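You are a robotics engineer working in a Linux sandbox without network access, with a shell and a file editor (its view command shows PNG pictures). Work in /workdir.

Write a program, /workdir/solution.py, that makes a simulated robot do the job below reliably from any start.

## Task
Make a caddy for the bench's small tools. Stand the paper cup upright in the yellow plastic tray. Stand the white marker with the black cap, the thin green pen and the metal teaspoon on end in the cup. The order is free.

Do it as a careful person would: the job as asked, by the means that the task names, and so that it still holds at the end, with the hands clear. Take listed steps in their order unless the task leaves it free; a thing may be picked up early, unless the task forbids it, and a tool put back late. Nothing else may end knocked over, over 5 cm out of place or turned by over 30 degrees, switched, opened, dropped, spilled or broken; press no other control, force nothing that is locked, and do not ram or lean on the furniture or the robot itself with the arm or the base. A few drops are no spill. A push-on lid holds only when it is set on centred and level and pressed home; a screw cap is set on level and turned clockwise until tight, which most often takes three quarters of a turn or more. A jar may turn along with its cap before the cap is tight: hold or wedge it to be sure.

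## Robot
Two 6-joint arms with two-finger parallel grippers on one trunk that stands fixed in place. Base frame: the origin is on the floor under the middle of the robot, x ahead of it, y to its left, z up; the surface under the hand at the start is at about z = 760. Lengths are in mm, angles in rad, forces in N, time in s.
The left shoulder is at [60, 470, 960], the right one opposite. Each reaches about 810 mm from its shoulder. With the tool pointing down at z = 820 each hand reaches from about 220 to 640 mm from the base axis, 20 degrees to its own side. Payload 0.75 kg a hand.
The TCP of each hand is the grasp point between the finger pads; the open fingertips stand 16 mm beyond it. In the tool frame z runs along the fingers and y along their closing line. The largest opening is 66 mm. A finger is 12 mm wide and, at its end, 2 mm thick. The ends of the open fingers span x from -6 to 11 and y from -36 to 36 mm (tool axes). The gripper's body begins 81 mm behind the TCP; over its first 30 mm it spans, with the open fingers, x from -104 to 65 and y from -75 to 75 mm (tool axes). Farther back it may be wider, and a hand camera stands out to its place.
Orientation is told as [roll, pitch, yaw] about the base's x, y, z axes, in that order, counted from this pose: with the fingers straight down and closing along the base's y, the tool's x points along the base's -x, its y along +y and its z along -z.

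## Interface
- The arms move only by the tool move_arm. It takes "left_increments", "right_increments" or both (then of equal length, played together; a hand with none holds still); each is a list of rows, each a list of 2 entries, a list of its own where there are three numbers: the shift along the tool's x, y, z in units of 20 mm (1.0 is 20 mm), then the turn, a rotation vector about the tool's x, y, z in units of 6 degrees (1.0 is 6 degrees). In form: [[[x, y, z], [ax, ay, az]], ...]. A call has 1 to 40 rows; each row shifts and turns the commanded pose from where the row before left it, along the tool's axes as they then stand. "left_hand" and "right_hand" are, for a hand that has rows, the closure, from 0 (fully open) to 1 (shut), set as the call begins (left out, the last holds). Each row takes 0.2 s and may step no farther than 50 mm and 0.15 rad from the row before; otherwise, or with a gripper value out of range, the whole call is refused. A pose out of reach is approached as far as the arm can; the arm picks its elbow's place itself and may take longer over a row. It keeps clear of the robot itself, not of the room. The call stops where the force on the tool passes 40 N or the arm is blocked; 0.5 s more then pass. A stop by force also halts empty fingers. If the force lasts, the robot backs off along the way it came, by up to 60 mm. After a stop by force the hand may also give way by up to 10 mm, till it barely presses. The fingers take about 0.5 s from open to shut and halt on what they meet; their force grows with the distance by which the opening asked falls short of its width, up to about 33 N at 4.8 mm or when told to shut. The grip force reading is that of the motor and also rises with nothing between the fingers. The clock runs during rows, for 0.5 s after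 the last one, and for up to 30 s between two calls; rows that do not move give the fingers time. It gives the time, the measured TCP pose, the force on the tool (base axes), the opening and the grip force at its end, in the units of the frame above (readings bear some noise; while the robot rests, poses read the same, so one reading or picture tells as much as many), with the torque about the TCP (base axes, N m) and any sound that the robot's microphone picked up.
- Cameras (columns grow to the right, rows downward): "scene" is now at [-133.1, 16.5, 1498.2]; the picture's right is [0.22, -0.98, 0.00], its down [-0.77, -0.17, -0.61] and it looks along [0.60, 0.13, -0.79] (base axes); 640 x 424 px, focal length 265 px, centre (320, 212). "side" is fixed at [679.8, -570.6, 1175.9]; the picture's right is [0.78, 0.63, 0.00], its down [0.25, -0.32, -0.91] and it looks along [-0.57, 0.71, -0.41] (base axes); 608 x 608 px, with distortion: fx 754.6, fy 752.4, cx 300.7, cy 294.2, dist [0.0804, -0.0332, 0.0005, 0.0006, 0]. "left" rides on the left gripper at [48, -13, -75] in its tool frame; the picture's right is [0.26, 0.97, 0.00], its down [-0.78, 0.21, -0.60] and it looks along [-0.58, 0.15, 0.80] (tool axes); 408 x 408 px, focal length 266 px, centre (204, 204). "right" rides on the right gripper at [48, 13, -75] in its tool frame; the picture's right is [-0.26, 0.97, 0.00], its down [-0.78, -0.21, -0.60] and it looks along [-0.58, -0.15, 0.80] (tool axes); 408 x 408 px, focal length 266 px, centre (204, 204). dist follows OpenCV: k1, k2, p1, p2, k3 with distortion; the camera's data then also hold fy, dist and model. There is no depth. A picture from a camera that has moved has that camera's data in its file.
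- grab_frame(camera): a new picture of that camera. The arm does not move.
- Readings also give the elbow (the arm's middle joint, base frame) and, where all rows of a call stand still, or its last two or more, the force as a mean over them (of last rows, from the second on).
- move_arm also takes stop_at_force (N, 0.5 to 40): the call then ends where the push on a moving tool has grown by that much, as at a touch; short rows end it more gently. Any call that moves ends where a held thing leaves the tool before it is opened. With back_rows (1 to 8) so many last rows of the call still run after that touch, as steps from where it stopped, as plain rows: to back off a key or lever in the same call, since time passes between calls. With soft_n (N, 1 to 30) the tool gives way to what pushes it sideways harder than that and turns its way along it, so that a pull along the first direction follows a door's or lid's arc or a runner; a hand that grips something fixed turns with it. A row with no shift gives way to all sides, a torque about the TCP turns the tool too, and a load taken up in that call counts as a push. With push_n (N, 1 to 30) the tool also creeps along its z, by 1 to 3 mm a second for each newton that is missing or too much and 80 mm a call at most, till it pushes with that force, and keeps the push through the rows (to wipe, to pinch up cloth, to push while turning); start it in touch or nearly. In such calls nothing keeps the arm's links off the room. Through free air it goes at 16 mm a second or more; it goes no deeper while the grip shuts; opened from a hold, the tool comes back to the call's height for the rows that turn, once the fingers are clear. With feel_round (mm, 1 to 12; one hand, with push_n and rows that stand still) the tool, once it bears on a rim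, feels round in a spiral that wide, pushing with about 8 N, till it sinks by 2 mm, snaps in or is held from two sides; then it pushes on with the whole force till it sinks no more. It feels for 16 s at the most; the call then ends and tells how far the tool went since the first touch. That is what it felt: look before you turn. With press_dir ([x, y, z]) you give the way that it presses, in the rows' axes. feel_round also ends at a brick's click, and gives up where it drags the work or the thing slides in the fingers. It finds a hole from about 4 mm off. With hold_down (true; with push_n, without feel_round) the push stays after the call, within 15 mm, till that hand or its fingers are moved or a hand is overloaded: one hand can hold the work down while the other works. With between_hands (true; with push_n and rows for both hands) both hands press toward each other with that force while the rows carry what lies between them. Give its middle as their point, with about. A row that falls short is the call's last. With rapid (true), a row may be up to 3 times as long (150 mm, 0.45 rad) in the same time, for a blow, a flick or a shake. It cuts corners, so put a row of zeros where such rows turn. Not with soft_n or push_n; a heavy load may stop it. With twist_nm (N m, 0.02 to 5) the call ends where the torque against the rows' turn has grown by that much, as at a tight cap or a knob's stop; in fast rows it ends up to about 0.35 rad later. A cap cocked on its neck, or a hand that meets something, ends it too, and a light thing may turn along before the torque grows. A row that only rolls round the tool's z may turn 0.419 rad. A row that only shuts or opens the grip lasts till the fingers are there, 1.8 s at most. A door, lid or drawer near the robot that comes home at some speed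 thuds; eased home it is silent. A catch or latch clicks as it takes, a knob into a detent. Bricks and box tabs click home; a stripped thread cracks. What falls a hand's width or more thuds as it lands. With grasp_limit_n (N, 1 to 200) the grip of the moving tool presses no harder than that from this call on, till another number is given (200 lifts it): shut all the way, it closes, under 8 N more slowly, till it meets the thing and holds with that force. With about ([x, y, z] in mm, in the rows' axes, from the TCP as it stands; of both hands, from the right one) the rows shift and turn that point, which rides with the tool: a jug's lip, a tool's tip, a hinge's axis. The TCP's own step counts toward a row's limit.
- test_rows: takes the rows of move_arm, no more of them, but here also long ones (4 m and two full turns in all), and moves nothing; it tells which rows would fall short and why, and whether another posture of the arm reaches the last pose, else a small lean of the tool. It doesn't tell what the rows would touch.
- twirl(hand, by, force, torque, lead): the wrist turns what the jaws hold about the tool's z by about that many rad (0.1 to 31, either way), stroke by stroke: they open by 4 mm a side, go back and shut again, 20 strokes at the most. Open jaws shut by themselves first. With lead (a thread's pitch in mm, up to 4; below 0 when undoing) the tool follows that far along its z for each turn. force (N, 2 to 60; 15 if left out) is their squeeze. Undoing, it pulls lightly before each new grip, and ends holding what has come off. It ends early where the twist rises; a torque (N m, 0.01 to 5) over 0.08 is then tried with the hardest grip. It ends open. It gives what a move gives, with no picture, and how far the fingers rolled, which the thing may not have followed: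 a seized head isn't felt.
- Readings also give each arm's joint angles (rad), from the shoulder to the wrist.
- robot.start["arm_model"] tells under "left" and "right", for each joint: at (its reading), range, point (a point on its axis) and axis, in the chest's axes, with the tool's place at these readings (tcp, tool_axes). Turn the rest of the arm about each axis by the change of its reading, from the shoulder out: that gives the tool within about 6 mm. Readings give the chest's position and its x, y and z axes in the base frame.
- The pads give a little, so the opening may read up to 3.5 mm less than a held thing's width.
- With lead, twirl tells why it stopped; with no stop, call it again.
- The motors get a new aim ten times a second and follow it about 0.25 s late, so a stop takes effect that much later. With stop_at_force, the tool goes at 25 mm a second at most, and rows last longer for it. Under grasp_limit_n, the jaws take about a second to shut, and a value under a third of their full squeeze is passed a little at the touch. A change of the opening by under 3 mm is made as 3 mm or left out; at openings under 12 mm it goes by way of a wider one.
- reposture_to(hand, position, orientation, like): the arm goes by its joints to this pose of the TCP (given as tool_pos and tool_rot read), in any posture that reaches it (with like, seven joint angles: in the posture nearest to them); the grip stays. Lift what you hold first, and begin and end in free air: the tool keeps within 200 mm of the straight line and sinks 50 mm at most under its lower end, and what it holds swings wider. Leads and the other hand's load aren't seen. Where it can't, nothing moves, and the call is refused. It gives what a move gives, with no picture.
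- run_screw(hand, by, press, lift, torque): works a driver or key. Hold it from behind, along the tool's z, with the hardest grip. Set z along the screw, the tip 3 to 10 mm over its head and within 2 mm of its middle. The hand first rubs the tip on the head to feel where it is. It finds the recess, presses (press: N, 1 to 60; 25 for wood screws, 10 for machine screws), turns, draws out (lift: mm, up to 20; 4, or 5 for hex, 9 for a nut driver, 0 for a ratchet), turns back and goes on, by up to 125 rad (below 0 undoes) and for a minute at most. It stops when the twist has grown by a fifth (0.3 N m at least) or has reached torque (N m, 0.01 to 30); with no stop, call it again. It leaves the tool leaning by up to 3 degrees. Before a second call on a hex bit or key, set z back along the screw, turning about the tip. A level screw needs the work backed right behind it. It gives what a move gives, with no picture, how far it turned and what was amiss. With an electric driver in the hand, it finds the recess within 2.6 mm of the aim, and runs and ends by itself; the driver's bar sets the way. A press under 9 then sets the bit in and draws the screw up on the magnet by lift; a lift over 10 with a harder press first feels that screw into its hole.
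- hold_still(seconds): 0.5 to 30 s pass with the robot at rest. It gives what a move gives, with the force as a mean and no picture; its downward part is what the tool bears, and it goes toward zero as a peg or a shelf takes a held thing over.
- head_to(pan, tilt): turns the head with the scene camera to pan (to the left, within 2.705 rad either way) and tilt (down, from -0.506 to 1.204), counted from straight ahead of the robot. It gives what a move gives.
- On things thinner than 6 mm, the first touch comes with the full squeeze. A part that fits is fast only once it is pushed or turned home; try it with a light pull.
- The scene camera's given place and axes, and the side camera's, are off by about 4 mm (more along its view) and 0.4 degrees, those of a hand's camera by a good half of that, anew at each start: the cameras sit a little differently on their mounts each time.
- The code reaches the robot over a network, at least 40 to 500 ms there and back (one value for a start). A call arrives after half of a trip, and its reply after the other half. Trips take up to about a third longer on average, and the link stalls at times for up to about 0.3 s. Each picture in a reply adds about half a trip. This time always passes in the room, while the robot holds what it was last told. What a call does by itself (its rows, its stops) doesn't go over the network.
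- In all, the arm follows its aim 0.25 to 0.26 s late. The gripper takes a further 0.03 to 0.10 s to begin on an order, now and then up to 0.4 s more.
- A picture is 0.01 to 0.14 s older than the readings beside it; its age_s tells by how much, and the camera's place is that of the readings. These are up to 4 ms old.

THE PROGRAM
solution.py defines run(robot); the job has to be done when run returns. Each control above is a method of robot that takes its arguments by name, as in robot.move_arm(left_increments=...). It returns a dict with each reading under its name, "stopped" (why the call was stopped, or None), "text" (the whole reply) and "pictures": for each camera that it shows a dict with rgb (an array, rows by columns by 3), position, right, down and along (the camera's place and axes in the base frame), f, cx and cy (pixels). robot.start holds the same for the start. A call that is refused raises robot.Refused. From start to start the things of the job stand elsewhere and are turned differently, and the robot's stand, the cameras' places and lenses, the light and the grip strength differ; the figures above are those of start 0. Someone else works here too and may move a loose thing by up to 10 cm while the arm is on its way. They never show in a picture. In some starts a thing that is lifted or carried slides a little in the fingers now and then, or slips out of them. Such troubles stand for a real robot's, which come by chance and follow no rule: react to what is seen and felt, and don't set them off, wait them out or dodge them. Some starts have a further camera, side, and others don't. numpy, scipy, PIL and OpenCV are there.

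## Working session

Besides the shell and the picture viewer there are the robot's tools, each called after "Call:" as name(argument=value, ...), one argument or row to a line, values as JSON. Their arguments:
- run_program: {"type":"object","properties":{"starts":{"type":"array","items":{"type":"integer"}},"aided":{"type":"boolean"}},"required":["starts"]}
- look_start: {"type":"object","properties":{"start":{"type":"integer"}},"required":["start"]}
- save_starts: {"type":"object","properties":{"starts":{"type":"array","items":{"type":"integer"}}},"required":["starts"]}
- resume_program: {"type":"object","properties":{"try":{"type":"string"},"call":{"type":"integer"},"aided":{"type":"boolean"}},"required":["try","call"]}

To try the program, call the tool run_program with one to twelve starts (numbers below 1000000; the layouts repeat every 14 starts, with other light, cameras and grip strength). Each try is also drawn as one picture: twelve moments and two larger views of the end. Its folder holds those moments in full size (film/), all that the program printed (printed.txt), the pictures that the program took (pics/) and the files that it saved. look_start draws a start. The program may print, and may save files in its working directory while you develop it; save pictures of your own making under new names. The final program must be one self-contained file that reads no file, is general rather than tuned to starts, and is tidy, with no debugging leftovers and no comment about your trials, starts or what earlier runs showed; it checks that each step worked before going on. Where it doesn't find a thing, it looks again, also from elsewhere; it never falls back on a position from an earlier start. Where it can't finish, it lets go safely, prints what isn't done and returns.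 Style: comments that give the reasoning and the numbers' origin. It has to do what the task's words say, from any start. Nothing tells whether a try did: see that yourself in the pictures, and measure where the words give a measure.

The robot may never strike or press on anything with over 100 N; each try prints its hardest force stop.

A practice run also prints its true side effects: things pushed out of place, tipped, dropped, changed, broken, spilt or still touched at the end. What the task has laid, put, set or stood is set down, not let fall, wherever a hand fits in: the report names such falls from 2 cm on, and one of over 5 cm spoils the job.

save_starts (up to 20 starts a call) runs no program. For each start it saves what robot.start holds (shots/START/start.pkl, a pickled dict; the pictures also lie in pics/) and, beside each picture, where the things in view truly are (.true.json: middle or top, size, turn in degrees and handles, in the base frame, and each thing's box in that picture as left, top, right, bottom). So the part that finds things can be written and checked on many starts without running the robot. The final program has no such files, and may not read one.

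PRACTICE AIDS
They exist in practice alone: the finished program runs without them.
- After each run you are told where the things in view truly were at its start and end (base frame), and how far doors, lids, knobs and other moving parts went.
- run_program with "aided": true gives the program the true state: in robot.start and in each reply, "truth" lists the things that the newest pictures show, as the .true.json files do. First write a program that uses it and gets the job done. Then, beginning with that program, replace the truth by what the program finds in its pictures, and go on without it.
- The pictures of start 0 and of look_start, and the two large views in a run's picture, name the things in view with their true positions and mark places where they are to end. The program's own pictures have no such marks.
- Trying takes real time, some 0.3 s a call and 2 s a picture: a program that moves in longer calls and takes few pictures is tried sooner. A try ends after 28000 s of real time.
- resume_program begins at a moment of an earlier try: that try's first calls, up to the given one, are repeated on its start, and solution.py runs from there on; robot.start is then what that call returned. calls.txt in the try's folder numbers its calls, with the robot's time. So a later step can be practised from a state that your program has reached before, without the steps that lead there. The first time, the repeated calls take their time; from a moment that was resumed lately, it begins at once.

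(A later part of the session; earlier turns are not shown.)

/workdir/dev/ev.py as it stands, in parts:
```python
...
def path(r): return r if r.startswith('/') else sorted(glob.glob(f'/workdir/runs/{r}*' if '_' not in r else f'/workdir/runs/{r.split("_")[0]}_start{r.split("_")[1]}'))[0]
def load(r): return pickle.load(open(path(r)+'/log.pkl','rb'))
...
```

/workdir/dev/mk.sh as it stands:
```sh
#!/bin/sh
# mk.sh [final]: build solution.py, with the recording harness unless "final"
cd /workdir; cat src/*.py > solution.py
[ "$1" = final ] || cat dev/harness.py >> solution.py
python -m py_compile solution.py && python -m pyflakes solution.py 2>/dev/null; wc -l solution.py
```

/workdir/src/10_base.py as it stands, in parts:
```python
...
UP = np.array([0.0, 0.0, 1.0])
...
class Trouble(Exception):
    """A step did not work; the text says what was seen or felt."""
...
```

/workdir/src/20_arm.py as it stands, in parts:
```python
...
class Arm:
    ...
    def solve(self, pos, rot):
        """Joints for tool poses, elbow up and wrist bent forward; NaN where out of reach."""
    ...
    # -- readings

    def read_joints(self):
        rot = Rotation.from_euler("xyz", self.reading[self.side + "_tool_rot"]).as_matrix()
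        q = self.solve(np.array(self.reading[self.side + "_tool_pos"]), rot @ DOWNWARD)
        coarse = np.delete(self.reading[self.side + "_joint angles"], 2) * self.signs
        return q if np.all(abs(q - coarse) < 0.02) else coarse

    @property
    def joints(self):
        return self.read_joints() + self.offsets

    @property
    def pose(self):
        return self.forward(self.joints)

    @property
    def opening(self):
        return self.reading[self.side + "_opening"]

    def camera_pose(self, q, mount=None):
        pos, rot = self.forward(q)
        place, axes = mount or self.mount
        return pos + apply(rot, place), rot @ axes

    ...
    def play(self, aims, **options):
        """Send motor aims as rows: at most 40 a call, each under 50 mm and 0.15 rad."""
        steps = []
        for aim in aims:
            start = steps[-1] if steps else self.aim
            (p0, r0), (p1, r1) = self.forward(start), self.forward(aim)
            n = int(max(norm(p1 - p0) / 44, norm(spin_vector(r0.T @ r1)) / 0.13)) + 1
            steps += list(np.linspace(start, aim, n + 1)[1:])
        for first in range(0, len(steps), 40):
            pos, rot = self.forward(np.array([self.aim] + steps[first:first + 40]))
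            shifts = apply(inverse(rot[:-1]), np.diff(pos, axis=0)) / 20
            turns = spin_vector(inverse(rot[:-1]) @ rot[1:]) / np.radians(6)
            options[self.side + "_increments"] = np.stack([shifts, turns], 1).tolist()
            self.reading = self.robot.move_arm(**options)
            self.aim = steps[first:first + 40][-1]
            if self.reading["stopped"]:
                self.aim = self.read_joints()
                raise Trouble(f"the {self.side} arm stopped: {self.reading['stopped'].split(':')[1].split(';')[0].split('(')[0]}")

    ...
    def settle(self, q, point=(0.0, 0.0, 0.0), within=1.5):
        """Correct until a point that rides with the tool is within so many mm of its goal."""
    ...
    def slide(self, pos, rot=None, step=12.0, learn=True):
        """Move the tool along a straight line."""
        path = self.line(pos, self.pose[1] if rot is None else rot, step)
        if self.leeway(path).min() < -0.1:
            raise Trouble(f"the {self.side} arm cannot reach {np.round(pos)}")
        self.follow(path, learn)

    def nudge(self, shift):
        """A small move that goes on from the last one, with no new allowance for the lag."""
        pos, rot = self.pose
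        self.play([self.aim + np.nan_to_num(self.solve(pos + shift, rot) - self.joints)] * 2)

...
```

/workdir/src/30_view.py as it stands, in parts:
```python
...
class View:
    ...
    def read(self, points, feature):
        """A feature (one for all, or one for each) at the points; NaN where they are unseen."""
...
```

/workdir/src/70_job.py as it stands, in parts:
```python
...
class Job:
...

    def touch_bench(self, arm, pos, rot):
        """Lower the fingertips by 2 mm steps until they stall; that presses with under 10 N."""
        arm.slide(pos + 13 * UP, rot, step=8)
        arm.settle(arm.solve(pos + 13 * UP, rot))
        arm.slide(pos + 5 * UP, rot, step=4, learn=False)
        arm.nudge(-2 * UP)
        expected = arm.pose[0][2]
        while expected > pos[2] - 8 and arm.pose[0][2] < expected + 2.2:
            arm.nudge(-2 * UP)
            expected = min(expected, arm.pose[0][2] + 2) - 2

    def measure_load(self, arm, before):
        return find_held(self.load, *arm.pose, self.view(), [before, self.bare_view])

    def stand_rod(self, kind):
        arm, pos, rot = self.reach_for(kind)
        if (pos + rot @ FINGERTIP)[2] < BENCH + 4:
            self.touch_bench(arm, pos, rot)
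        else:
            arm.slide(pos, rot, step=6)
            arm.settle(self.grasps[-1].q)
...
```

```bash
cd /workdir/dev; cat > touch.py <<'E'
"""touch.py GLOB: z / force through each touch_bench and the closing after it"""
import sys,glob,ev,numpy as np
for d in sorted(glob.glob('/workdir/runs/'+sys.argv[1])):
    D=ev.load(d); on=0
    for e in D['ev']:
        if e.get('tag','').startswith('touch_bench') and e['type']=='in': on=1; row=[]; print(d[-12:],e['tag'])
        if on and e['type']=='move_arm':
            s='left' if 'left_increments' in e['args'] else 'right'; r=e['r']; F=r[s+'_contact_force']
            row.append(f"{r[s+'_tool_pos'][2]:.1f}/{F[2]:.0f}")
            if s+'_hand' in e['args']:
                print('  ',e['n'],' '.join(row),'F',F,'op',r[s+'_opening'],'STOP' if r['stopped'] else '', 'q',np.round(r[s+'_joint angles'],2)); on=0
E
python touch.py '012*'; python - <<'E'
import sys; sys.path.insert(0,'/workdir/dev')
import ev
D=ev.load('012_3')
for e in D['ev']:
    if e.get('n')==181: print(e['text'])
E
```

```text
s/012_start3 touch_bench right
   86 795.0/6 793.7/4 786.5/6 783.9/6 781.9/6 780.0/6 779.5/10 779.5/14 779.1/11 F [-5.4, -5.4, 11.4] op 1.7  q [ 1.  1.  0.  2.  0.  1. -1.]
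s/012_start3 touch_bench left
   124 789.6/6 787.5/5 781.1/6 778.6/5 776.1/6 775.0/7 775.0/11 774.8/14 F [-5.0, 2.0, 14.0] op 19.0  q [ 0.  0.  0.  2. -0.  1. -2.]
s/012_start3 touch_bench left
   154 793.1/6 791.1/4 791.8/-10 785.5/6 783.3/6 781.7/7 779.8/7 779.6/11 779.6/17 F [-6.5, 2.2, 16.8] op 0.0  q [ 1.  0.  0.  2. -0.  1.  2.]
s/012_start3 touch_bench left
   181 793.7/6 795.5/2 787.1/5 784.4/5 782.3/6 781.6/8 781.6/18 781.4/0 F [-6.5, -1.4, 0.4] op 26.9 STOP q [-0.  0.  0.  2.  0.  1.  1.]
s/012_start3 touch_bench left
   202 796.0/6 787.4/2 786.6/5 783.3/5 782.9/12 783.0/17 782.8/20 F [-7.8, 2.3, 19.8] op 11.2  q [-0.  0.  0.  2.  0.  1. -2.]
s/012_start7 touch_bench left
   80 790.1/7 782.2/6 779.3/6 777.2/6 775.2/9 775.2/17 775.2/21 775.2/17 F [-6.3, 7.9, 16.8] op 8.4  q [ 1.  0.  0.  2. -0.  1.  2.]
s/012_start7 touch_bench left
   110 791.2/6 789.2/4 779.6/5 778.4/6 776.7/6 776.4/10 776.2/19 776.2/19 F [-2.6, 5.7, 19.3] op 18.9  q [ 0.  0.  0.  2. -0.  1.  0.]
s/012_start7 touch_bench left
   142 788.6/7 781.1/8 778.8/7 776.8/7 776.3/10 776.0/19 776.1/17 F [-2.3, -0.2, 17.4] op 8.0  q [-0.  0.  0.  2. -0.  1.  0.]
t: 397.9
left_tool_pos: [319.7, 419.6, 781.4]
left_tool_rot: [0.028, 0.339, 1.07]
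left_contact_force: [-6.5, -1.4, 0.4]
left_mean force: [-3.51, 4.68, 21.14]
left_moment: [0.07, -0.29, 0.14]
left_opening: 26.9
left_finger_force: 0.0
left_joint angles: [-0.017, 0.3, 0.0, 2.314, 0.408, 0.768, 0.716]
left_elbow: [206.0, 473.0, 1229.0]
right_tool_pos: [188.9, -683.0, 1027.1]
right_tool_rot: [0.019, 0.009, -0.557]
right_contact_force: [0.4, -0.3, 0.5]
right_mean force: [-0.27, 0.36, -0.08]
right_moment: [0.0, 0.05, -0.02]
right_opening: 66.0
right_finger_force: 0.1
right_joint angles: [-1.037, -0.346, 0.0, 2.035, 0.012, 1.468, -0.482]
right_elbow: [36.9, -431.1, 1262.1]
left joints allow a turn about the tool's z of: [3.665, -2.269]
chest position: [0.1, -0.1, 960.0]
chest axes: [[1.0, 0.0, -0.0001], [0.0, 1.0, 0.0], [0.0001, 0.0, 1.0]]
head pan, tilt: [0.033, 0.709]
stops so far: 1, the hardest at 51 N
stopped in row 1 (left hand): the force on the tool passed its limit at 51 N (the readings are from after the stop); the commanded pose is now the measured one
```

```bash
cd /workdir; python - <<'E'
import re
p='src/70_job.py'; s=open(p).read()
a=s.index('    def touch_bench'); b=s.index('    def measure_load')
s=s[:a]+'''    def touch_bench(self, arm, pos, rot):
        """Lower the fingertips until they stall and the force rises, then take the push off.

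        Fingers that close while they press on the bench stick to it and jerk the hand.
        """
        arm.slide(pos + 13 * UP, rot, step=8)
        arm.settle(arm.solve(pos + 13 * UP, rot))
        arm.slide(pos + 5 * UP, rot, step=4, learn=False)
        stalled, friction = 0.0, arm.upward_force
        while stalled < 6 and (stalled < 2 or arm.upward_force < friction + 4):
            height = arm.pose[0][2]
            if height < pos[2] - 10:
                raise Trouble("the bench is not felt where it is seen")
            arm.nudge(-1.5 * UP)
            sunk = height - arm.pose[0][2]
            stalled = max(stalled + 1.5 - sunk, 0) if sunk < 1.2 else 0.0
            friction = friction if stalled else arm.upward_force
        arm.nudge((stalled + 1.5) * UP)

'''+s[b:]
open(p,'w').write(s)
p='src/20_arm.py'; s=open(p).read()
s=s.replace('''    def camera_pose(''','''    @property
    def upward_force(self):
        return self.reading[self.side + "_contact_force"][2]

    def camera_pose(''')
s=s.replace('''                raise Trouble(f"the {self.side} arm stopped: {self.reading['stopped'].split(':')[1].split(';')[0].split('(')[0]}")''','''                raise Trouble(self.reading["stopped"].split(";")[0])''')
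open(p,'w').write(s)
E
sh dev/mk.sh
```

```text
1698 solution.py
```

Call:
run_program(
  starts=[0,5,6,8,9,10],
  aided=true,
)

```text
start 0: the program ran to its end; ended at 412 s after 180 calls; force stops 0; side effects: none; picture: runs/013_start0/film.png
truly, at the start (base frame, mm): paper cup middle [390.0, -163.0, 816.0], turned 26.0 degrees; tester tray top [380.0, 50.0, 764.0], turned -90.0 degrees; marker pen middle [370.0, 143.0, 769.0], turned -4.0 degrees; paper cup top [390.0, -163.0, 765.0], turned 26.0 degrees; pen middle [305.0, 258.0, 765.0], turned 42.0 degrees; teaspoon middle [251.0, -58.0, 767.0], turned -89.0 degrees; tray for opened packs middle [380.0, 50.0, 777.0], turned -90.0 degrees; tasting dish middle [520.0, 100.0, 775.0], turned -90.0 degrees; tasting dish middle [520.0, 0.0, 775.0], turned -90.0 degrees; stock card middle [520.0, 290.0, 760.0], turned -87.0 degrees; sponge middle [520.0, -120.0, 776.0]; ink pad middle [650.0, 220.0, 768.0], turned -90.0 degrees
truly, at the end (base frame, mm): paper cup middle [378.0, 50.0, 820.0], turned 150.0 degrees; tester tray top [380.0, 50.0, 764.0], turned -90.0 degrees; marker pen middle [392.0, 39.0, 836.0], turned -110.0 degrees; paper cup top [378.0, 50.0, 769.0], turned 150.0 degrees; pen middle [353.0, 49.0, 837.0], turned 35.0 degrees; teaspoon middle [380.0, 68.0, 834.0], turned -104.0 degrees; mint dip lid middle [537.0, 842.0, 858.0], turned -58.0 degrees; mint dip jar middle [537.0, 842.0, 814.0], turned -58.0 degrees
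truly, parts that move: relish carton front flap turns from 0 (shut) to 150 (open) degrees: -0 at the start, -0 to -0 on the way, -0 at the end; clear key slides from 0 (shut) to 3 (open) mm: -0 at the start, -0 to -0 on the way, -0 at the end; check scale tare button slides from 0 (shut) to 2 (open) mm: -0 at the start, -0 to -0 on the way, -0 at the end; spray bottle trigger turns from 0 (shut) to 20 (open) degrees: -0 at the start, -0 to -0 on the way, -0 at the end; right stock cupboard door turns from 0 (shut) to 108 (open) degrees: 0 at the start, 0 to 0 on the way, 0 at the end; left stock cupboard door turns from 0 (shut) to 108 (open) degrees: 0 at the start, 0 to 0 on the way, 0 at the end
cpu 37

start 5: the program ran to its end; ended at 473 s after 205 calls; force stops 0; side effects: none; picture: runs/013_start5/film.png
truly, at the start (base frame, mm): paper cup middle [426.0, 26.0, 816.0], turned 7.0 degrees; tester tray top [401.0, 179.0, 764.0], turned 78.0 degrees; marker pen middle [451.0, 326.0, 769.0], turned -2.0 degrees; paper cup top [426.0, 26.0, 765.0], turned 7.0 degrees; pen middle [319.0, 455.0, 765.0], turned 139.0 degrees; teaspoon middle [295.0, -56.0, 767.0], turned 101.0 degrees; stock card middle [570.0, 440.0, 760.0], turned -87.0 degrees; tasting dish middle [570.0, 250.0, 775.0], turned -90.0 degrees; tray for opened packs middle [401.0, 179.0, 777.0], turned 78.0 degrees; ink pad middle [700.0, 370.0, 768.0], turned -90.0 degrees; rubber stamp middle [700.0, 505.0, 799.0], turned -90.0 degrees; tasting dish middle [570.0, 150.0, 775.0], turned -90.0 degrees; sponge middle [570.0, 30.0, 776.0]; microfibre cloth middle [579.0, -199.0, 773.0], its own corners [[589.0, -130.0, 763.0], [658.0, -226.0, 774.0], [585.0, -313.0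, 778.0], [465.0, -152.0, 763.0]], 56% lying open
truly, at the end (base frame, mm): paper cup middle [404.0, 181.0, 820.0], turned 109.0 degrees; tester tray top [401.0, 179.0, 764.0], turned 78.0 degrees; marker pen middle [401.0, 156.0, 837.0], turned -112.0 degrees; paper cup top [404.0, 181.0, 769.0], turned 109.0 degrees; pen middle [425.0, 166.0, 837.0], turned 111.0 degrees; teaspoon middle [389.0, 195.0, 835.0], turned -47.0 degrees
truly, parts that move: relish carton front flap turns from 0 (shut) to 150 (open) degrees: -0 at the start, -0 to -0 on the way, -0 at the end; relish carton left flap turns from 0 (shut) to 150 (open) degrees: -0 at the start, -0 to -0 on the way, -0 at the end; clear key slides from 0 (shut) to 3 (open) mm: -0 at the start, -0 to -0 on the way, -0 at the end; right stock cupboard door turns from 0 (shut) to 108 (open) degrees: 0 at the start, 0 to 0 on the way, 0 at the end; check scale tare button slides from 0 (shut) to 2 (open) mm: -0 at the start, -0 to -0 on the way, -0 at the end; left stock cupboard door turns from 0 (shut) to 108 (open) degrees: 0 at the start, 0 to 0 on the way, 0 at the end; print key slides from 0 (shut) to 3 (open) mm: -0 at the start, -0 to -0 on the way, -0 at the end
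stopped in row 8 (left hand): the held thing left the tool
cpu 38

start 6: the program ran to its end; ended at 420 s after 180 calls; force stops 0; side effects: none; picture: runs/013_start6/film.png
truly, at the start (base frame, mm): paper cup middle [437.0, 69.0, 816.0], turned -82.0 degrees; tester tray top [430.0, 200.0, 764.0], turned -90.0 degrees; marker pen middle [418.0, 433.0, 769.0], turned -114.0 degrees; paper cup top [437.0, 69.0, 765.0], turned -82.0 degrees; pen middle [385.0, 288.0, 765.0], turned -174.0 degrees; teaspoon middle [313.0, -93.0, 767.0], turned -3.0 degrees; tray for opened packs middle [430.0, 200.0, 777.0], turned -90.0 degrees; tasting dish middle [570.0, 250.0, 775.0], turned -90.0 degrees; sponge middle [570.0, 30.0, 776.0]; stock card middle [570.0, 440.0, 760.0], turned -87.0 degrees; tasting dish middle [570.0, 150.0, 775.0], turned -90.0 degrees; microfibre cloth middle [579.0, -199.0, 773.0], its own corners [[589.0, -130.0, 763.0], [658.0, -226.0, 774.0], [585.0, -313.0, 778.0], [465.0, -152.0, 763.0]], 56% lying open; ink pad middle [700.0, 370.0, 768.0], turned -90.0 degrees; rubber stamp middle [700.0, 505.0, 799.0], turned -90.0 degrees
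truly, at the end (base frame, mm): paper cup middle [426.0, 198.0, 820.0], turned 8.0 degrees; marker pen middle [400.0, 191.0, 837.0], turned -129.0 degrees; pen middle [452.0, 191.0, 838.0], turned -44.0 degrees; teaspoon middle [427.0, 208.0, 830.0], turned -94.0 degrees
truly, parts that move: clear key slides from 0 (shut) to 3 (open) mm: -0 at the start, -0 to -0 on the way, -0 at the end; print key slides from 0 (shut) to 3 (open) mm: -0 at the start, -0 to -0 on the way, -0 at the end; relish carton front flap turns from 0 (shut) to 150 (open) degrees: -0 at the start, -0 to -0 on the way, -0 at the end; spray bottle trigger turns from 0 (shut) to 20 (open) degrees: -0 at the start, -0 to -0 on the way, -0 at the end; right stock cupboard door turns from 0 (shut) to 108 (open) degrees: 0 at the start, 0 to 0 on the way, 0 at the end; check scale tare button slides from 0 (shut) to 2 (open) mm: -0 at the start, -0 to -0 on the way, -0 at the end; left stock cupboard door turns from 0 (shut) to 108 (open) degrees: 0 at the start, 0 to 0 on the way, 0 at the end; relish carton back flap turns from 0 (shut) to 150 (open) degrees: -0 at the start, -0 to -0 on the way, -0 at the end
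the teaspoon has been moved
cpu 36

start 8: the program ran to its end; ended at 494 s after 216 calls; force stops 0; side effects: none; picture: runs/013_start8/film.png
truly, at the start (base frame, mm): paper cup middle [445.0, 16.0, 816.0], turned -92.0 degrees; tester tray top [415.0, 204.0, 764.0], turned 116.0 degrees; marker pen middle [455.0, 382.0, 769.0], turned -158.0 degrees; paper cup top [445.0, 16.0, 765.0], turned -92.0 degrees; pen middle [414.0, 316.0, 765.0], turned -177.0 degrees; teaspoon middle [310.0, 46.0, 767.0], turned 8.0 degrees; sponge middle [570.0, 30.0, 776.0]; tray for opened packs middle [415.0, 204.0, 777.0], turned 116.0 degrees; tasting dish middle [570.0, 150.0, 775.0], turned -90.0 degrees; stock card middle [570.0, 440.0, 760.0], turned -87.0 degrees; microfibre cloth middle [579.0, -199.0, 773.0], its own corners [[589.0, -130.0, 763.0], [658.0, -226.0, 774.0], [585.0, -313.0, 778.0], [465.0, -152.0, 763.0]], 56% lying open; tasting dish middle [570.0, 250.0, 775.0], turned -90.0 degrees; ink pad middle [700.0, 370.0, 768.0], turned -90.0 degrees; rubber stamp middle [700.0, 505.0, 799.0], turned -90.0 degrees
truly, at the end (base frame, mm): paper cup middle [417.0, 208.0, 820.0], turned 9.0 degrees; tester tray top [415.0, 204.0, 764.0], turned 116.0 degrees; marker pen middle [397.0, 211.0, 835.0], turned -133.0 degrees; paper cup top [417.0, 208.0, 769.0], turned 9.0 degrees; pen middle [431.0, 195.0, 834.0], turned 13.0 degrees; teaspoon middle [410.0, 194.0, 833.0], turned 41.0 degrees
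truly, parts that move: relish carton front flap turns from 0 (shut) to 150 (open) degrees: -0 at the start, -0 to -0 on the way, -0 at the end; spray bottle trigger turns from 0 (shut) to 20 (open) degrees: -0 at the start, -0 to -0 on the way, -0 at the end; right stock cupboard door turns from 0 (shut) to 108 (open) degrees: 0 at the start, 0 to 0 on the way, 0 at the end; left stock cupboard door turns from 0 (shut) to 108 (open) degrees: 0 at the start, 0 to 0 on the way, 0 at the end; clear key slides from 0 (shut) to 3 (open) mm: -0 at the start, -0 to -0 on the way, -0 at the end; check scale tare button slides from 0 (shut) to 2 (open) mm: -0 at the start, -0 to -0 on the way, -0 at the end
the teaspoon has been moved
stopped in row 6 (left hand): the held thing left the tool
cpu 39

start 9: the program ran to its end; ended at 436 s after 195 calls; force stops 0; side effects: none; picture: runs/013_start9/film.png
truly, at the start (base frame, mm): paper cup middle [425.0, -35.0, 816.0], turned 15.0 degrees; tester tray top [394.0, 223.0, 764.0], turned -110.0 degrees; marker pen middle [396.0, 412.0, 769.0], turned 3.0 degrees; paper cup top [425.0, -35.0, 765.0], turned 15.0 degrees; pen middle [334.0, 479.0, 765.0], turned 18.0 degrees; teaspoon middle [290.0, -1.0, 767.0], turned 116.0 degrees; sponge middle [570.0, 30.0, 776.0]; tray for opened packs middle [394.0, 223.0, 777.0], turned -110.0 degrees; tasting dish middle [570.0, 150.0, 775.0], turned -90.0 degrees; microfibre cloth middle [579.0, -199.0, 773.0], its own corners [[589.0, -130.0, 763.0], [658.0, -226.0, 774.0], [585.0, -313.0, 778.0], [465.0, -152.0, 763.0]], 56% lying open; tasting dish middle [570.0, 250.0, 775.0], turned -90.0 degrees; stock card middle [570.0, 440.0, 760.0], turned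 -87.0 degrees
truly, at the end (base frame, mm): paper cup middle [382.0, 238.0, 820.0], turned 147.0 degrees; tester tray top [394.0, 223.0, 764.0], turned -110.0 degrees; marker pen middle [386.0, 211.0, 839.0], turned 140.0 degrees; paper cup top [382.0, 238.0, 769.0], turned 147.0 degrees; pen middle [356.0, 227.0, 837.0], turned -126.0 degrees; teaspoon middle [392.0, 245.0, 832.0], turned -140.0 degrees
truly, parts that move: clear key slides from 0 (shut) to 3 (open) mm: -0 at the start, -0 to -0 on the way, -0 at the end; print key slides from 0 (shut) to 3 (open) mm: -0 at the start, -0 to -0 on the way, -0 at the end; spray bottle trigger turns from 0 (shut) to 20 (open) degrees: -0 at the start, -0 to -0 on the way, -0 at the end; relish carton front flap turns from 0 (shut) to 150 (open) degrees: -0 at the start, -0 to -0 on the way, -0 at the end; right stock cupboard door turns from 0 (shut) to 108 (open) degrees: 0 at the start, 0 to 0 on the way, 0 at the end; left stock cupboard door turns from 0 (shut) to 108 (open) degrees: 0 at the start, 0 to 0 on the way, 0 at the end
stopped in row 8 (left hand): the held thing left the tool
cpu 36

start 10: the program ran to its end; ended at 468 s after 220 calls; force stops 0; side effects: none; picture: runs/013_start10/film.png
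truly, at the start (base frame, mm): paper cup middle [665.0, 493.0, 816.0], turned -125.0 degrees; tester tray top [587.0, 587.0, 764.0], turned -45.0 degrees; marker pen middle [529.0, 759.0, 769.0], turned -135.0 degrees; paper cup top [665.0, 493.0, 765.0], turned -125.0 degrees; pen middle [460.0, 627.0, 765.0], turned 85.0 degrees; teaspoon middle [675.0, 295.0, 767.0], turned -42.0 degrees; stock card middle [516.0, 856.0, 760.0], turned -42.0 degrees
truly, at the end (base frame, mm): paper cup middle [586.0, 587.0, 820.0], turned -81.0 degrees; tester tray top [587.0, 587.0, 764.0], turned -45.0 degrees; marker pen middle [589.0, 563.0, 837.0], turned 125.0 degrees; paper cup top [586.0, 587.0, 769.0], turned -81.0 degrees; pen middle [558.0, 577.0, 839.0], turned -168.0 degrees; teaspoon middle [588.0, 607.0, 835.0], turned -76.0 degrees
truly, parts that move: relish carton front flap turns from 0 (shut) to 150 (open) degrees: -0 at the start, -0 to -0 on the way, -0 at the end; check scale tare button slides from 0 (shut) to 2 (open) mm: -0 at the start, -0 to -0 on the way, -0 at the end; right stock cupboard door turns from 0 (shut) to 108 (open) degrees: 0 at the start, 0 to 0 on the way, 0 at the end; left stock cupboard door turns from 0 (shut) to 108 (open) degrees: 0 at the start, 0 to 0 on the way, 0 at the end; clear key slides from 0 (shut) to 3 (open) mm: -0 at the start, -0 to -0 on the way, -0 at the end
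stopped in row 6 (left hand): the held thing left the tool
the marker has been moved
cpu 38
```

```bash
cd /workdir/dev; python touch.py '013*' | grep -v touch_bench | cut -c1-150; for s in 0 5 6 8 9 10; do echo == $s; python ev.py 013_$s | grep  'TROUBLE\|measure_load\|confirm' | cut -c1-100 | tr '\n' '|' | sed 's/  */ /g; s/<< //g'; echo; done
```

```text
   85 789.3/5 787.5/5 788.9/-8 779.5/5 776.6/4 776.1/5 774.8/5 774.6/6 774.6/10 774.5/5 774.7/4 F [-2.6, -6.9, 3.7] op 8.0  q [ 1.  1.  0.  1. -0.  1.
   130 794.0/6 791.9/4 784.4/6 782.5/6 780.8/6 779.4/10 779.4/14 779.3/16 779.4/9 779.4/6 F [-5.9, 5.6, 6.0] op 15.6  q [ 1.  0.  0.  2. -0.  1.  1.]
   162 792.6/6 791.4/4 783.1/6 782.1/6 780.1/6 778.9/6 778.5/8 778.4/16 778.5/5 778.7/5 F [0.7, 2.2, 4.9] op 10.8  q [ 1.  0.  0.  2.  0.  1. -1.]
   87 791.9/5 788.0/4 782.8/5 780.3/4 778.0/5 777.6/5 777.4/7 777.4/8 777.3/11 777.4/4 777.4/3 F [-10.5, 1.6, 2.8] op 8.1  q [0. 1. 0. 1. 0. 1. 3.]
   127 787.3/5 780.3/5 777.5/6 776.7/5 776.1/8 776.0/9 775.9/11 776.0/4 776.3/5 F [-1.0, 0.9, 4.7] op 7.8  q [0. 1. 0. 1. 0. 1. 3.]
   168 791.3/5 788.6/5 780.4/4 779.4/5 776.8/4 776.3/8 776.5/8 776.4/11 776.5/6 776.4/8 F [16.1, 8.1, 7.6] op 15.6  q [-0.  1.  0.  1. -0.  1.  1.]
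   203 786.7/6 786.6/3 786.5/2 786.6/1 788.5/2 779.4/4 778.1/5 776.7/5 775.8/7 775.7/9 775.6/10 775.7/6 775.8/4 F [0.0, -0.9, 4.1] op 7.8  q [-1.  1. 
   88 788.7/5 786.7/5 778.7/6 777.5/6 775.9/6 774.3/8 774.3/10 774.3/14 774.2/7 774.2/6 F [3.6, 2.0, 5.9] op 7.9  q [1. 1. 0. 2. 0. 1. 2.]
   127 787.6/8 786.9/4 779.6/7 778.2/6 776.6/7 776.2/12 776.1/16 776.2/7 776.1/6 F [0.0, 0.3, 5.6] op 15.5  q [ 0.  0.  0.  2. -0.  1. -3.]
   155 787.1/5 779.7/4 778.0/5 776.6/6 775.9/9 775.8/10 775.8/7 775.9/7 F [4.0, -2.1, 6.6] op 18.2  q [ 0.  1.  0.  2. -0.  1.  0.]
   184 786.9/7 778.5/7 776.4/6 774.7/6 774.4/11 774.3/14 774.4/5 774.4/6 F [3.7, -0.3, 5.5] op 10.9  q [ 0.  0.  0.  2. -0.  1. -0.]
   94 790.7/6 781.8/5 779.6/5 778.4/6 776.6/6 776.5/10 776.5/12 776.6/4 776.5/5 F [-0.1, 0.3, 4.8] op 8.3  q [ 1.  1.  0.  2. -0.  1. -2.]
   132 791.3/8 783.0/7 781.0/6 779.7/7 777.8/6 777.5/9 777.5/13 777.5/5 777.7/2 F [-0.9, 1.2, 2.4] op 19.1  q [ 0.  0.  0.  2. -0.  1. -1.]
   164 790.8/7 781.7/5 780.3/7 779.2/7 777.8/7 777.3/11 777.2/19 777.2/7 777.2/6 F [1.1, -2.7, 5.9] op 7.9  q [ 1.  0.  0.  2. -1.  0. -2.]
   95 794.2/5 784.3/5 783.8/4 781.7/4 779.6/5 778.3/5 777.3/7 777.3/8 777.3/12 777.3/6 777.1/5 F [2.3, -7.3, 5.3] op 7.8  q [ 1.  1.  0.  1.  0.  1. -
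   128 792.4/5 791.7/3 785.2/6 784.0/5 782.4/5 780.8/6 779.0/5 778.0/4 777.3/9 777.3/15 777.3/5 777.0/4 F [-5.3, 1.3, 4.0] op 18.5  q [ 0.  0.  0.  2.
   166 790.4/6 788.4/6 780.7/8 778.8/7 777.0/7 775.6/5 774.2/9 774.1/17 774.0/24 774.0/10 774.3/10 F [-3.6, 3.3, 10.3] op 7.8  q [ 1.  0.  0.  2. -0. 
   198 790.5/7 783.9/7 782.9/6 781.7/6 779.5/6 778.7/7 777.0/6 775.9/9 775.8/17 775.8/24 775.8/9 775.9/6 F [-2.4, 3.2, 5.6] op 7.8  q [ 0.  0.  0.  2.
   82 790.9/4 780.7/4 780.6/4 780.4/4 779.5/5 777.8/6 777.5/7 777.5/10 777.5/7 777.4/3 F [-12.0, 24.9, 3.4] op 8.3  q [ 1.  1.  0.  1. -0.  1.  0.]
   118 791.2/8 789.0/4 792.5/-9 789.9/3 781.0/7 779.7/7 778.5/7 777.1/7 775.8/8 775.7/14 775.6/22 775.7/6 775.8/5 F [4.6, 0.4, 5.4] op 15.7  q [ 0.  0
   149 789.2/7 781.0/6 779.8/6 778.8/7 776.3/6 775.9/10 775.9/11 775.9/6 776.0/4 F [6.1, 1.6, 4.3] op 8.0  q [-0.  0.  0.  2.  0.  1.  0.]
   179 791.1/6 782.0/7 780.2/6 779.1/7 777.4/7 776.0/7 775.7/14 775.7/18 775.7/10 775.9/12 F [5.9, 5.3, 11.5] op 8.0  q [-0.  0.  0.  2. -0.  1.  0.]
== 0
 confirm paper cup (389,-158,816) s0.73| confirm teaspoon (250,-57,767) s0.45| measure_load right (53,0,9) s1.02| confirm marker (371,148,769) s0.61| measure_load left (-46,0,26) s1.16| confirm pen (300,261,765) s0.66| measure_load left (50,0,10) s1.03|
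== 5
 confirm paper cup (423,30,816) s0.70| confirm teaspoon (296,-48,767) s0.64| measure_load right (53,0,27) s0.82| confirm marker (444,334,769) s0.72| TROUBLE stand_rod marker stopped in row 8 (left hand): the held thing left the tool| confirm marker (443,333,769) s0.63| measure_load left (61,0,8) s1.11| confirm pen (314,456,765) s0.77| measure_load left (40,0,21) s1.20| measure_load left (49,0,24) s1.17|
== 6
 confirm paper cup (434,64,816) s0.73| TROUBLE confirm teaspoon the teaspoon has been moved| TROUBLE reach_for teaspoon the teaspoon has been moved| TROUBLE stand_rod teaspoon the teaspoon has been moved| confirm teaspoon (306,-93,767) s0.38| measure_load right (66,0,10) s0.87| confirm marker (418,425,769) s0.51| measure_load left (50,0,19) s1.07| confirm pen (384,282,765) s0.80| measure_load left (51,0,26) s1.22|
== 8
 confirm paper cup (448,16,816) s0.72| TROUBLE confirm teaspoon the teaspoon has been moved| TROUBLE reach_for teaspoon the teaspoon has been moved| TROUBLE stand_rod teaspoon the teaspoon has been moved| confirm teaspoon (328,-34,767) s0.39| measure_load left (64,0,9) s1.09| confirm marker (460,377,769) s0.46| measure_load left (39,0,7) s0.89| measure_load left (55,0,10) s1.10| measure_load left (71,0,3) s1.19| confirm pen (422,312,765) s0.83| TROUBLE stand_rod pen stopped in row 6 (left hand): the held thing left the tool| confirm pen (425,313,765) s0.94| measure_load left (-37,0,25) s1.18|
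== 9
 confirm paper cup (427,-32,816) s0.76| confirm teaspoon (288,1,767) s0.56| measure_load left (61,0,14) s0.66| measure_load left (60,0,16) s0.79| confirm marker (391,416,769) s0.74| measure_load left (59,0,7) s1.16| confirm pen (330,479,765) s0.87| TROUBLE stand_rod pen stopped in row 8 (left hand): the held thing left the tool| confirm pen (348,480,765) s0.84| measure_load left (53,0,10) s1.11|
== 10
 confirm paper cup (665,493,816) s0.67| confirm teaspoon (673,292,767) s0.65| TROUBLE stand_rod teaspoon stopped in row 6 (left hand): the held thing left the tool| TROUBLE locate teaspoon left the teaspoon is not where it was expected| confirm teaspoon (635,354,767) s0.49| measure_load left (66,0,11) s0.53| TROUBLE confirm marker the marker has been moved| TROUBLE reach_for marker the marker has been moved| TROUBLE stand_rod marker the marker has been moved| confirm marker (536,679,769) s0.79| measure_load left (66,0,9) s1.17| confirm pen (459,626,765) s0.88| measure_load left (47,0,26) s1.18|
```

Call:
run_program(
  starts=[11,12,13,4,15,16],
  aided=true,
)

```text
start 11: the program ran to its end; ended at 545 s after 246 calls; force stops 0; side effects: none; picture: runs/014_start11/film.png
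truly, at the start (base frame, mm): paper cup middle [386.0, 60.0, 816.0], turned -98.0 degrees; tester tray top [375.0, 213.0, 764.0], turned -179.0 degrees; marker pen middle [422.0, 395.0, 769.0], turned -96.0 degrees; paper cup top [386.0, 60.0, 765.0], turned -98.0 degrees; pen middle [361.0, 504.0, 765.0], turned 95.0 degrees; teaspoon middle [287.0, -32.0, 767.0], turned -83.0 degrees; tray for opened packs middle [375.0, 213.0, 777.0], turned -179.0 degrees; sponge middle [520.0, 80.0, 776.0]; tasting dish middle [520.0, 200.0, 775.0], turned -90.0 degrees; stock card middle [520.0, 490.0, 760.0], turned -87.0 degrees; tasting dish middle [520.0, 300.0, 775.0], turned -90.0 degrees; microfibre cloth middle [529.0, -149.0, 773.0], its own corners [[539.0, -80.0, 763.0], [608.0, -176.0, 774.0], [535.0, -263.0, 778.0], [415.0, -102.0, 763.0]], 56% lying open; ink pad middle [650.0, 420.0, 768.0], turned -90.0 degrees; rubber stamp middle [650.0, 555.0, 799.0], turned -90.0 degrees
truly, at the end (base frame, mm): paper cup middle [375.0, 213.0, 820.0], turned -15.0 degrees; tester tray top [375.0, 213.0, 764.0], turned -179.0 degrees; marker pen middle [351.0, 194.0, 857.0], turned -130.0 degrees; paper cup top [375.0, 213.0, 769.0], turned -15.0 degrees; pen middle [354.0, 232.0, 839.0], turned -58.0 degrees; teaspoon middle [386.0, 236.0, 836.0], turned -139.0 degrees
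truly, parts that move: relish carton front flap turns from 0 (shut) to 150 (open) degrees: -0 at the start, -0 to -0 on the way, -0 at the end; relish carton back flap turns from 0 (shut) to 150 (open) degrees: -0 at the start, -0 to -0 on the way, -0 at the end; clear key slides from 0 (shut) to 3 (open) mm: -0 at the start, -0 to -0 on the way, -0 at the end; print key slides from 0 (shut) to 3 (open) mm: -0 at the start, -0 to -0 on the way, -0 at the end; spray bottle trigger turns from 0 (shut) to 20 (open) degrees: -0 at the start, -0 to -0 on the way, -0 at the end; right stock cupboard door turns from 0 (shut) to 108 (open) degrees: 0 at the start, 0 to 0 on the way, 0 at the end
the teaspoon has been moved
stopped in row 8 (left hand): the held thing left the tool
stopped in row 8 (left hand): the held thing left the tool
cpu 39

start 12: the program ran to its end; ended at 388 s after 183 calls; force stops 0; side effects: none; picture: runs/014_start12/film.png
truly, at the start (base frame, mm): paper cup middle [272.0, -92.0, 816.0], turned -89.0 degrees; tester tray top [329.0, 45.0, 764.0], turned -93.0 degrees; marker pen middle [428.0, 252.0, 769.0], turned -79.0 degrees; paper cup top [272.0, -92.0, 765.0], turned -89.0 degrees; pen middle [343.0, 191.0, 765.0], turned -97.0 degrees; teaspoon middle [325.0, -199.0, 767.0], turned 152.0 degrees; sponge middle [520.0, -120.0, 776.0]; tray for opened packs middle [329.0, 45.0, 777.0], turned -93.0 degrees; tasting dish middle [520.0, 0.0, 775.0], turned -90.0 degrees; microfibre cloth middle [529.0, -349.0, 773.0], its own corners [[539.0, -280.0, 763.0], [608.0, -376.0, 774.0], [535.0, -463.0, 778.0], [415.0, -302.0, 763.0]], 56% lying open; stock card middle [520.0, 290.0, 760.0], turned -87.0 degrees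; tasting dish middle [520.0, 100.0, 775.0], turned -90.0 degrees; ink pad middle [650.0, 220.0, 768.0], turned -90.0 degrees; rubber stamp middle [650.0, 355.0, 799.0], turned -90.0 degrees; relish carton front flap middle [772.0, -85.0, 909.0], turned to -0.0 degrees (shut 0.0, open 150.0)
truly, at the end (base frame, mm): paper cup middle [329.0, 41.0, 820.0], turned -90.0 degrees; tester tray top [329.0, 45.0, 764.0], turned -93.0 degrees; marker pen middle [315.0, 34.0, 838.0], turned 166.0 degrees; paper cup top [329.0, 41.0, 769.0], turned -90.0 degrees; pen middle [314.0, 60.0, 839.0], turned -84.0 degrees; teaspoon middle [329.0, 54.0, 831.0], turned -55.0 degrees; mint dip lid middle [537.0, 842.0, 858.0], turned -58.0 degrees
truly, parts that move: relish carton front flap turns from 0 (shut) to 150 (open) degrees: -0 at the start, -0 to -0 on the way, -0 at the end; clear key slides from 0 (shut) to 3 (open) mm: -0 at the start, -0 to -0 on the way, -0 at the end; print key slides from 0 (shut) to 3 (open) mm: -0 at the start, -0 to -0 on the way, -0 at the end; label printer hood turns from 0 (shut) to 100 (open) degrees: -0 at the start, -0 to -0 on the way, -0 at the end; check scale tare button slides from 0 (shut) to 2 (open) mm: -0 at the start, -0 to -0 on the way, -0 at the end
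the teaspoon has been moved
cpu 37

start 13: the program ran to its end; ended at 394 s after 180 calls; force stops 0; side effects: none; picture: runs/014_start13/film.png
truly, at the start (base frame, mm): paper cup middle [441.0, -196.0, 816.0], turned 34.0 degrees; tester tray top [430.0, 0.0, 764.0], turned -90.0 degrees; marker pen middle [498.0, 182.0, 769.0], turned 90.0 degrees; paper cup top [441.0, -196.0, 765.0], turned 34.0 degrees; pen middle [312.0, 232.0, 765.0], turned 27.0 degrees; teaspoon middle [304.0, -67.0, 767.0], turned 81.0 degrees; tray for opened packs middle [430.0, 0.0, 777.0], turned -90.0 degrees; stock card middle [570.0, 240.0, 760.0], turned -87.0 degrees; tasting dish middle [570.0, 50.0, 775.0], turned -90.0 degrees; sponge middle [570.0, -170.0, 776.0]; tasting dish middle [570.0, -50.0, 775.0], turned -90.0 degrees; ink pad middle [700.0, 170.0, 768.0], turned -90.0 degrees; rubber stamp middle [700.0, 305.0, 799.0], turned -90.0 degrees; microfibre cloth middle [579.0, -399.0, 773.0], its own corners [[589.0, -330.0, 763.0], [658.0, -426.0, 774.0], [585.0, -513.0, 778.0], [465.0, -352.0, 763.0]], 56% lying open
truly, at the end (base frame, mm): paper cup middle [432.0, 2.0, 820.0], turned 53.0 degrees; tester tray top [430.0, 0.0, 764.0], turned -90.0 degrees; marker pen middle [448.0, 18.0, 836.0], turned 76.0 degrees; paper cup top [432.0, 2.0, 769.0], turned 53.0 degrees; pen middle [420.0, 12.0, 832.0], turned 94.0 degrees; teaspoon middle [426.0, 25.0, 835.0], turned -94.0 degrees
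truly, parts that move: relish carton front flap turns from 0 (shut) to 150 (open) degrees: -0 at the start, -0 to -0 on the way, -0 at the end; relish carton back flap turns from 0 (shut) to 150 (open) degrees: -0 at the start, -0 to -0 on the way, -0 at the end; clear key slides from 0 (shut) to 3 (open) mm: -0 at the start, -0 to -0 on the way, -0 at the end; print key slides from 0 (shut) to 3 (open) mm: -0 at the start, -0 to -0 on the way, -0 at the end; power switch slides from 0 (shut) to 10 (open) mm: 10 at the start, 10 to 10 on the way, 10 at the end; label printer hood turns from 0 (shut) to 100 (open) degrees: -0 at the start, -0 to -0 on the way, -0 at the end; check scale tare button slides from 0 (shut) to 2 (open) mm: -0 at the start, -0 to -0 on the way, -0 at the end; right stock cupboard door turns from 0 (shut) to 108 (open) degrees: 0 at the start, 0 to 0 on the way, 0 at the end
cpu 37

start 4: the program ran to its end; ended at 403 s after 174 calls; force stops 0; side effects: none; picture: runs/014_start4/film.png
truly, at the start (base frame, mm): paper cup middle [399.0, -114.0, 816.0], turned 162.0 degrees; tester tray top [360.0, 42.0, 764.0], turned -89.0 degrees; marker pen middle [414.0, 191.0, 769.0], turned -72.0 degrees; paper cup top [399.0, -114.0, 765.0], turned 162.0 degrees; pen middle [326.0, 297.0, 765.0], turned -175.0 degrees; teaspoon middle [320.0, -212.0, 767.0], turned 9.0 degrees; tray for opened packs middle [360.0, 42.0, 777.0], turned -89.0 degrees; sponge middle [520.0, -120.0, 776.0]; tasting dish middle [520.0, 0.0, 775.0], turned -90.0 degrees; microfibre cloth middle [529.0, -349.0, 773.0], its own corners [[539.0, -280.0, 763.0], [608.0, -376.0, 774.0], [535.0, -463.0, 778.0], [415.0, -302.0, 763.0]], 56%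 lying open; tasting dish middle [520.0, 100.0, 775.0], turned -90.0 degrees; stock card middle [520.0, 290.0, 760.0], turned -87.0 degrees
truly, at the end (base frame, mm): paper cup middle [357.0, 41.0, 820.0], turned -83.0 degrees; tester tray top [360.0, 42.0, 764.0], turned -89.0 degrees; marker pen middle [333.0, 33.0, 837.0], turned 31.0 degrees; paper cup top [357.0, 41.0, 769.0], turned -83.0 degrees; pen middle [382.0, 48.0, 838.0], turned -142.0 degrees; teaspoon middle [354.0, 49.0, 830.0], turned -67.0 degrees; mint dip lid middle [537.0, 842.0, 858.0], turned -58.0 degrees; mint dip jar middle [537.0, 842.0, 814.0], turned -58.0 degrees
truly, parts that move: relish carton front flap turns from 0 (shut) to 150 (open) degrees: -0 at the start, -0 to -0 on the way, -0 at the end; clear key slides from 0 (shut) to 3 (open) mm: -0 at the start, -0 to -0 on the way, -0 at the end; print key slides from 0 (shut) to 3 (open) mm: -0 at the start, -0 to -0 on the way, -0 at the end; power switch slides from 0 (shut) to 10 (open) mm: 10 at the start, 10 to 10 on the way, 10 at the end; relish carton back flap turns from 0 (shut) to 150 (open) degrees: -0 at the start, -0 to -0 on the way, -0 at the end; right stock cupboard door turns from 0 (shut) to 108 (open) degrees: 0 at the start, 0 to 0 on the way, 0 at the end; left stock cupboard door turns from 0 (shut) to 108 (open) degrees: 0 at the start, 0 to 0 on the way, 0 at the end
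cpu 36

start 15: the program ran to its end; ended at 426 s after 199 calls; force stops 0; side effects: none; picture: runs/014_start15/film.png
truly, at the start (base frame, mm): paper cup middle [410.0, 0.0, 816.0], turned 43.0 degrees; tester tray top [398.0, 226.0, 764.0], turned 176.0 degrees; marker pen middle [483.0, 399.0, 769.0], turned -87.0 degrees; paper cup top [410.0, 0.0, 765.0], turned 43.0 degrees; pen middle [352.0, 403.0, 765.0], turned 132.0 degrees; teaspoon middle [291.0, -23.0, 767.0], turned 105.0 degrees; sponge middle [570.0, 30.0, 776.0]; tray for opened packs middle [398.0, 226.0, 777.0], turned 176.0 degrees; tasting dish middle [570.0, 150.0, 775.0], turned -90.0 degrees; microfibre cloth middle [579.0, -199.0, 773.0], its own corners [[589.0, -130.0, 763.0], [658.0, -226.0, 774.0], [585.0, -313.0, 778.0], [465.0, -152.0, 763.0]], 56% lying open; tasting dish middle [570.0, 250.0, 775.0], turned -90.0 degrees; stock card middle [570.0, 440.0, 760.0], turned -87.0 degrees
truly, at the end (base frame, mm): paper cup middle [397.0, 223.0, 820.0], turned 168.0 degrees; tester tray top [398.0, 226.0, 764.0], turned 176.0 degrees; marker pen middle [402.0, 202.0, 836.0], turned -119.0 degrees; paper cup top [397.0, 223.0, 769.0], turned 168.0 degrees; pen middle [383.0, 215.0, 832.0], turned 80.0 degrees; teaspoon middle [404.0, 228.0, 830.0], turned -138.0 degrees
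truly, parts that move: relish carton front flap turns from 0 (shut) to 150 (open) degrees: -0 at the start, -0 to -0 on the way, -0 at the end; clear key slides from 0 (shut) to 3 (open) mm: -0 at the start, -0 to -0 on the way, -0 at the end; print key slides from 0 (shut) to 3 (open) mm: -0 at the start, -0 to -0 on the way, -0 at the end; spray bottle trigger turns from 0 (shut) to 20 (open) degrees: -0 at the start, -0 to -0 on the way, -0 at the end; right stock cupboard door turns from 0 (shut) to 108 (open) degrees: 0 at the start, 0 to 0 on the way, 0 at the end; power switch slides from 0 (shut) to 10 (open) mm: 10 at the start, 10 to 10 on the way, 10 at the end; left stock cupboard door turns from 0 (shut) to 108 (open) degrees: 0 at the start, 0 to 0 on the way, 0 at the end
the teaspoon has been moved
the teaspoon has been moved
cpu 36

start 16: the program ran to its end; ended at 430 s after 182 calls; force stops 0; side effects: none; picture: runs/014_start16/film.png
truly, at the start (base frame, mm): paper cup middle [542.0, -178.0, 816.0], turned -156.0 degrees; tester tray top [515.0, -10.0, 764.0], turned -15.0 degrees; marker pen middle [497.0, 215.0, 769.0], turned -122.0 degrees; paper cup top [542.0, -178.0, 765.0], turned -156.0 degrees; pen middle [360.0, 140.0, 765.0], turned -84.0 degrees; teaspoon middle [396.0, -220.0, 767.0], turned 145.0 degrees; tray for opened packs middle [515.0, -10.0, 777.0], turned -15.0 degrees; tasting dish middle [670.0, 50.0, 775.0], turned -90.0 degrees; tasting dish middle [670.0, -50.0, 775.0], turned -90.0 degrees; stock card middle [670.0, 240.0, 760.0], turned -87.0 degrees
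truly, at the end (base frame, mm): paper cup middle [518.0, -23.0, 820.0], turned -145.0 degrees; tester tray top [515.0, -10.0, 764.0], turned -15.0 degrees; marker pen middle [507.0, -23.0, 832.0], turned 149.0 degrees; paper cup top [518.0, -23.0, 769.0], turned -145.0 degrees; pen middle [491.0, -35.0, 839.0], turned -168.0 degrees; teaspoon middle [513.0, -5.0, 834.0], turned -80.0 degrees
truly, parts that move: relish carton front flap turns from 0 (shut) to 150 (open) degrees: -0 at the start, -0 to -0 on the way, -0 at the end; spray bottle trigger turns from 0 (shut) to 20 (open) degrees: -0 at the start, -0 to -0 on the way, -0 at the end; right stock cupboard door turns from 0 (shut) to 108 (open) degrees: 0 at the start, 0 to 0 on the way, 0 at the end; left stock cupboard door turns from 0 (shut) to 108 (open) degrees: 0 at the start, 0 to 0 on the way, 0 at the end
the paper cup has been moved
cpu 35
```

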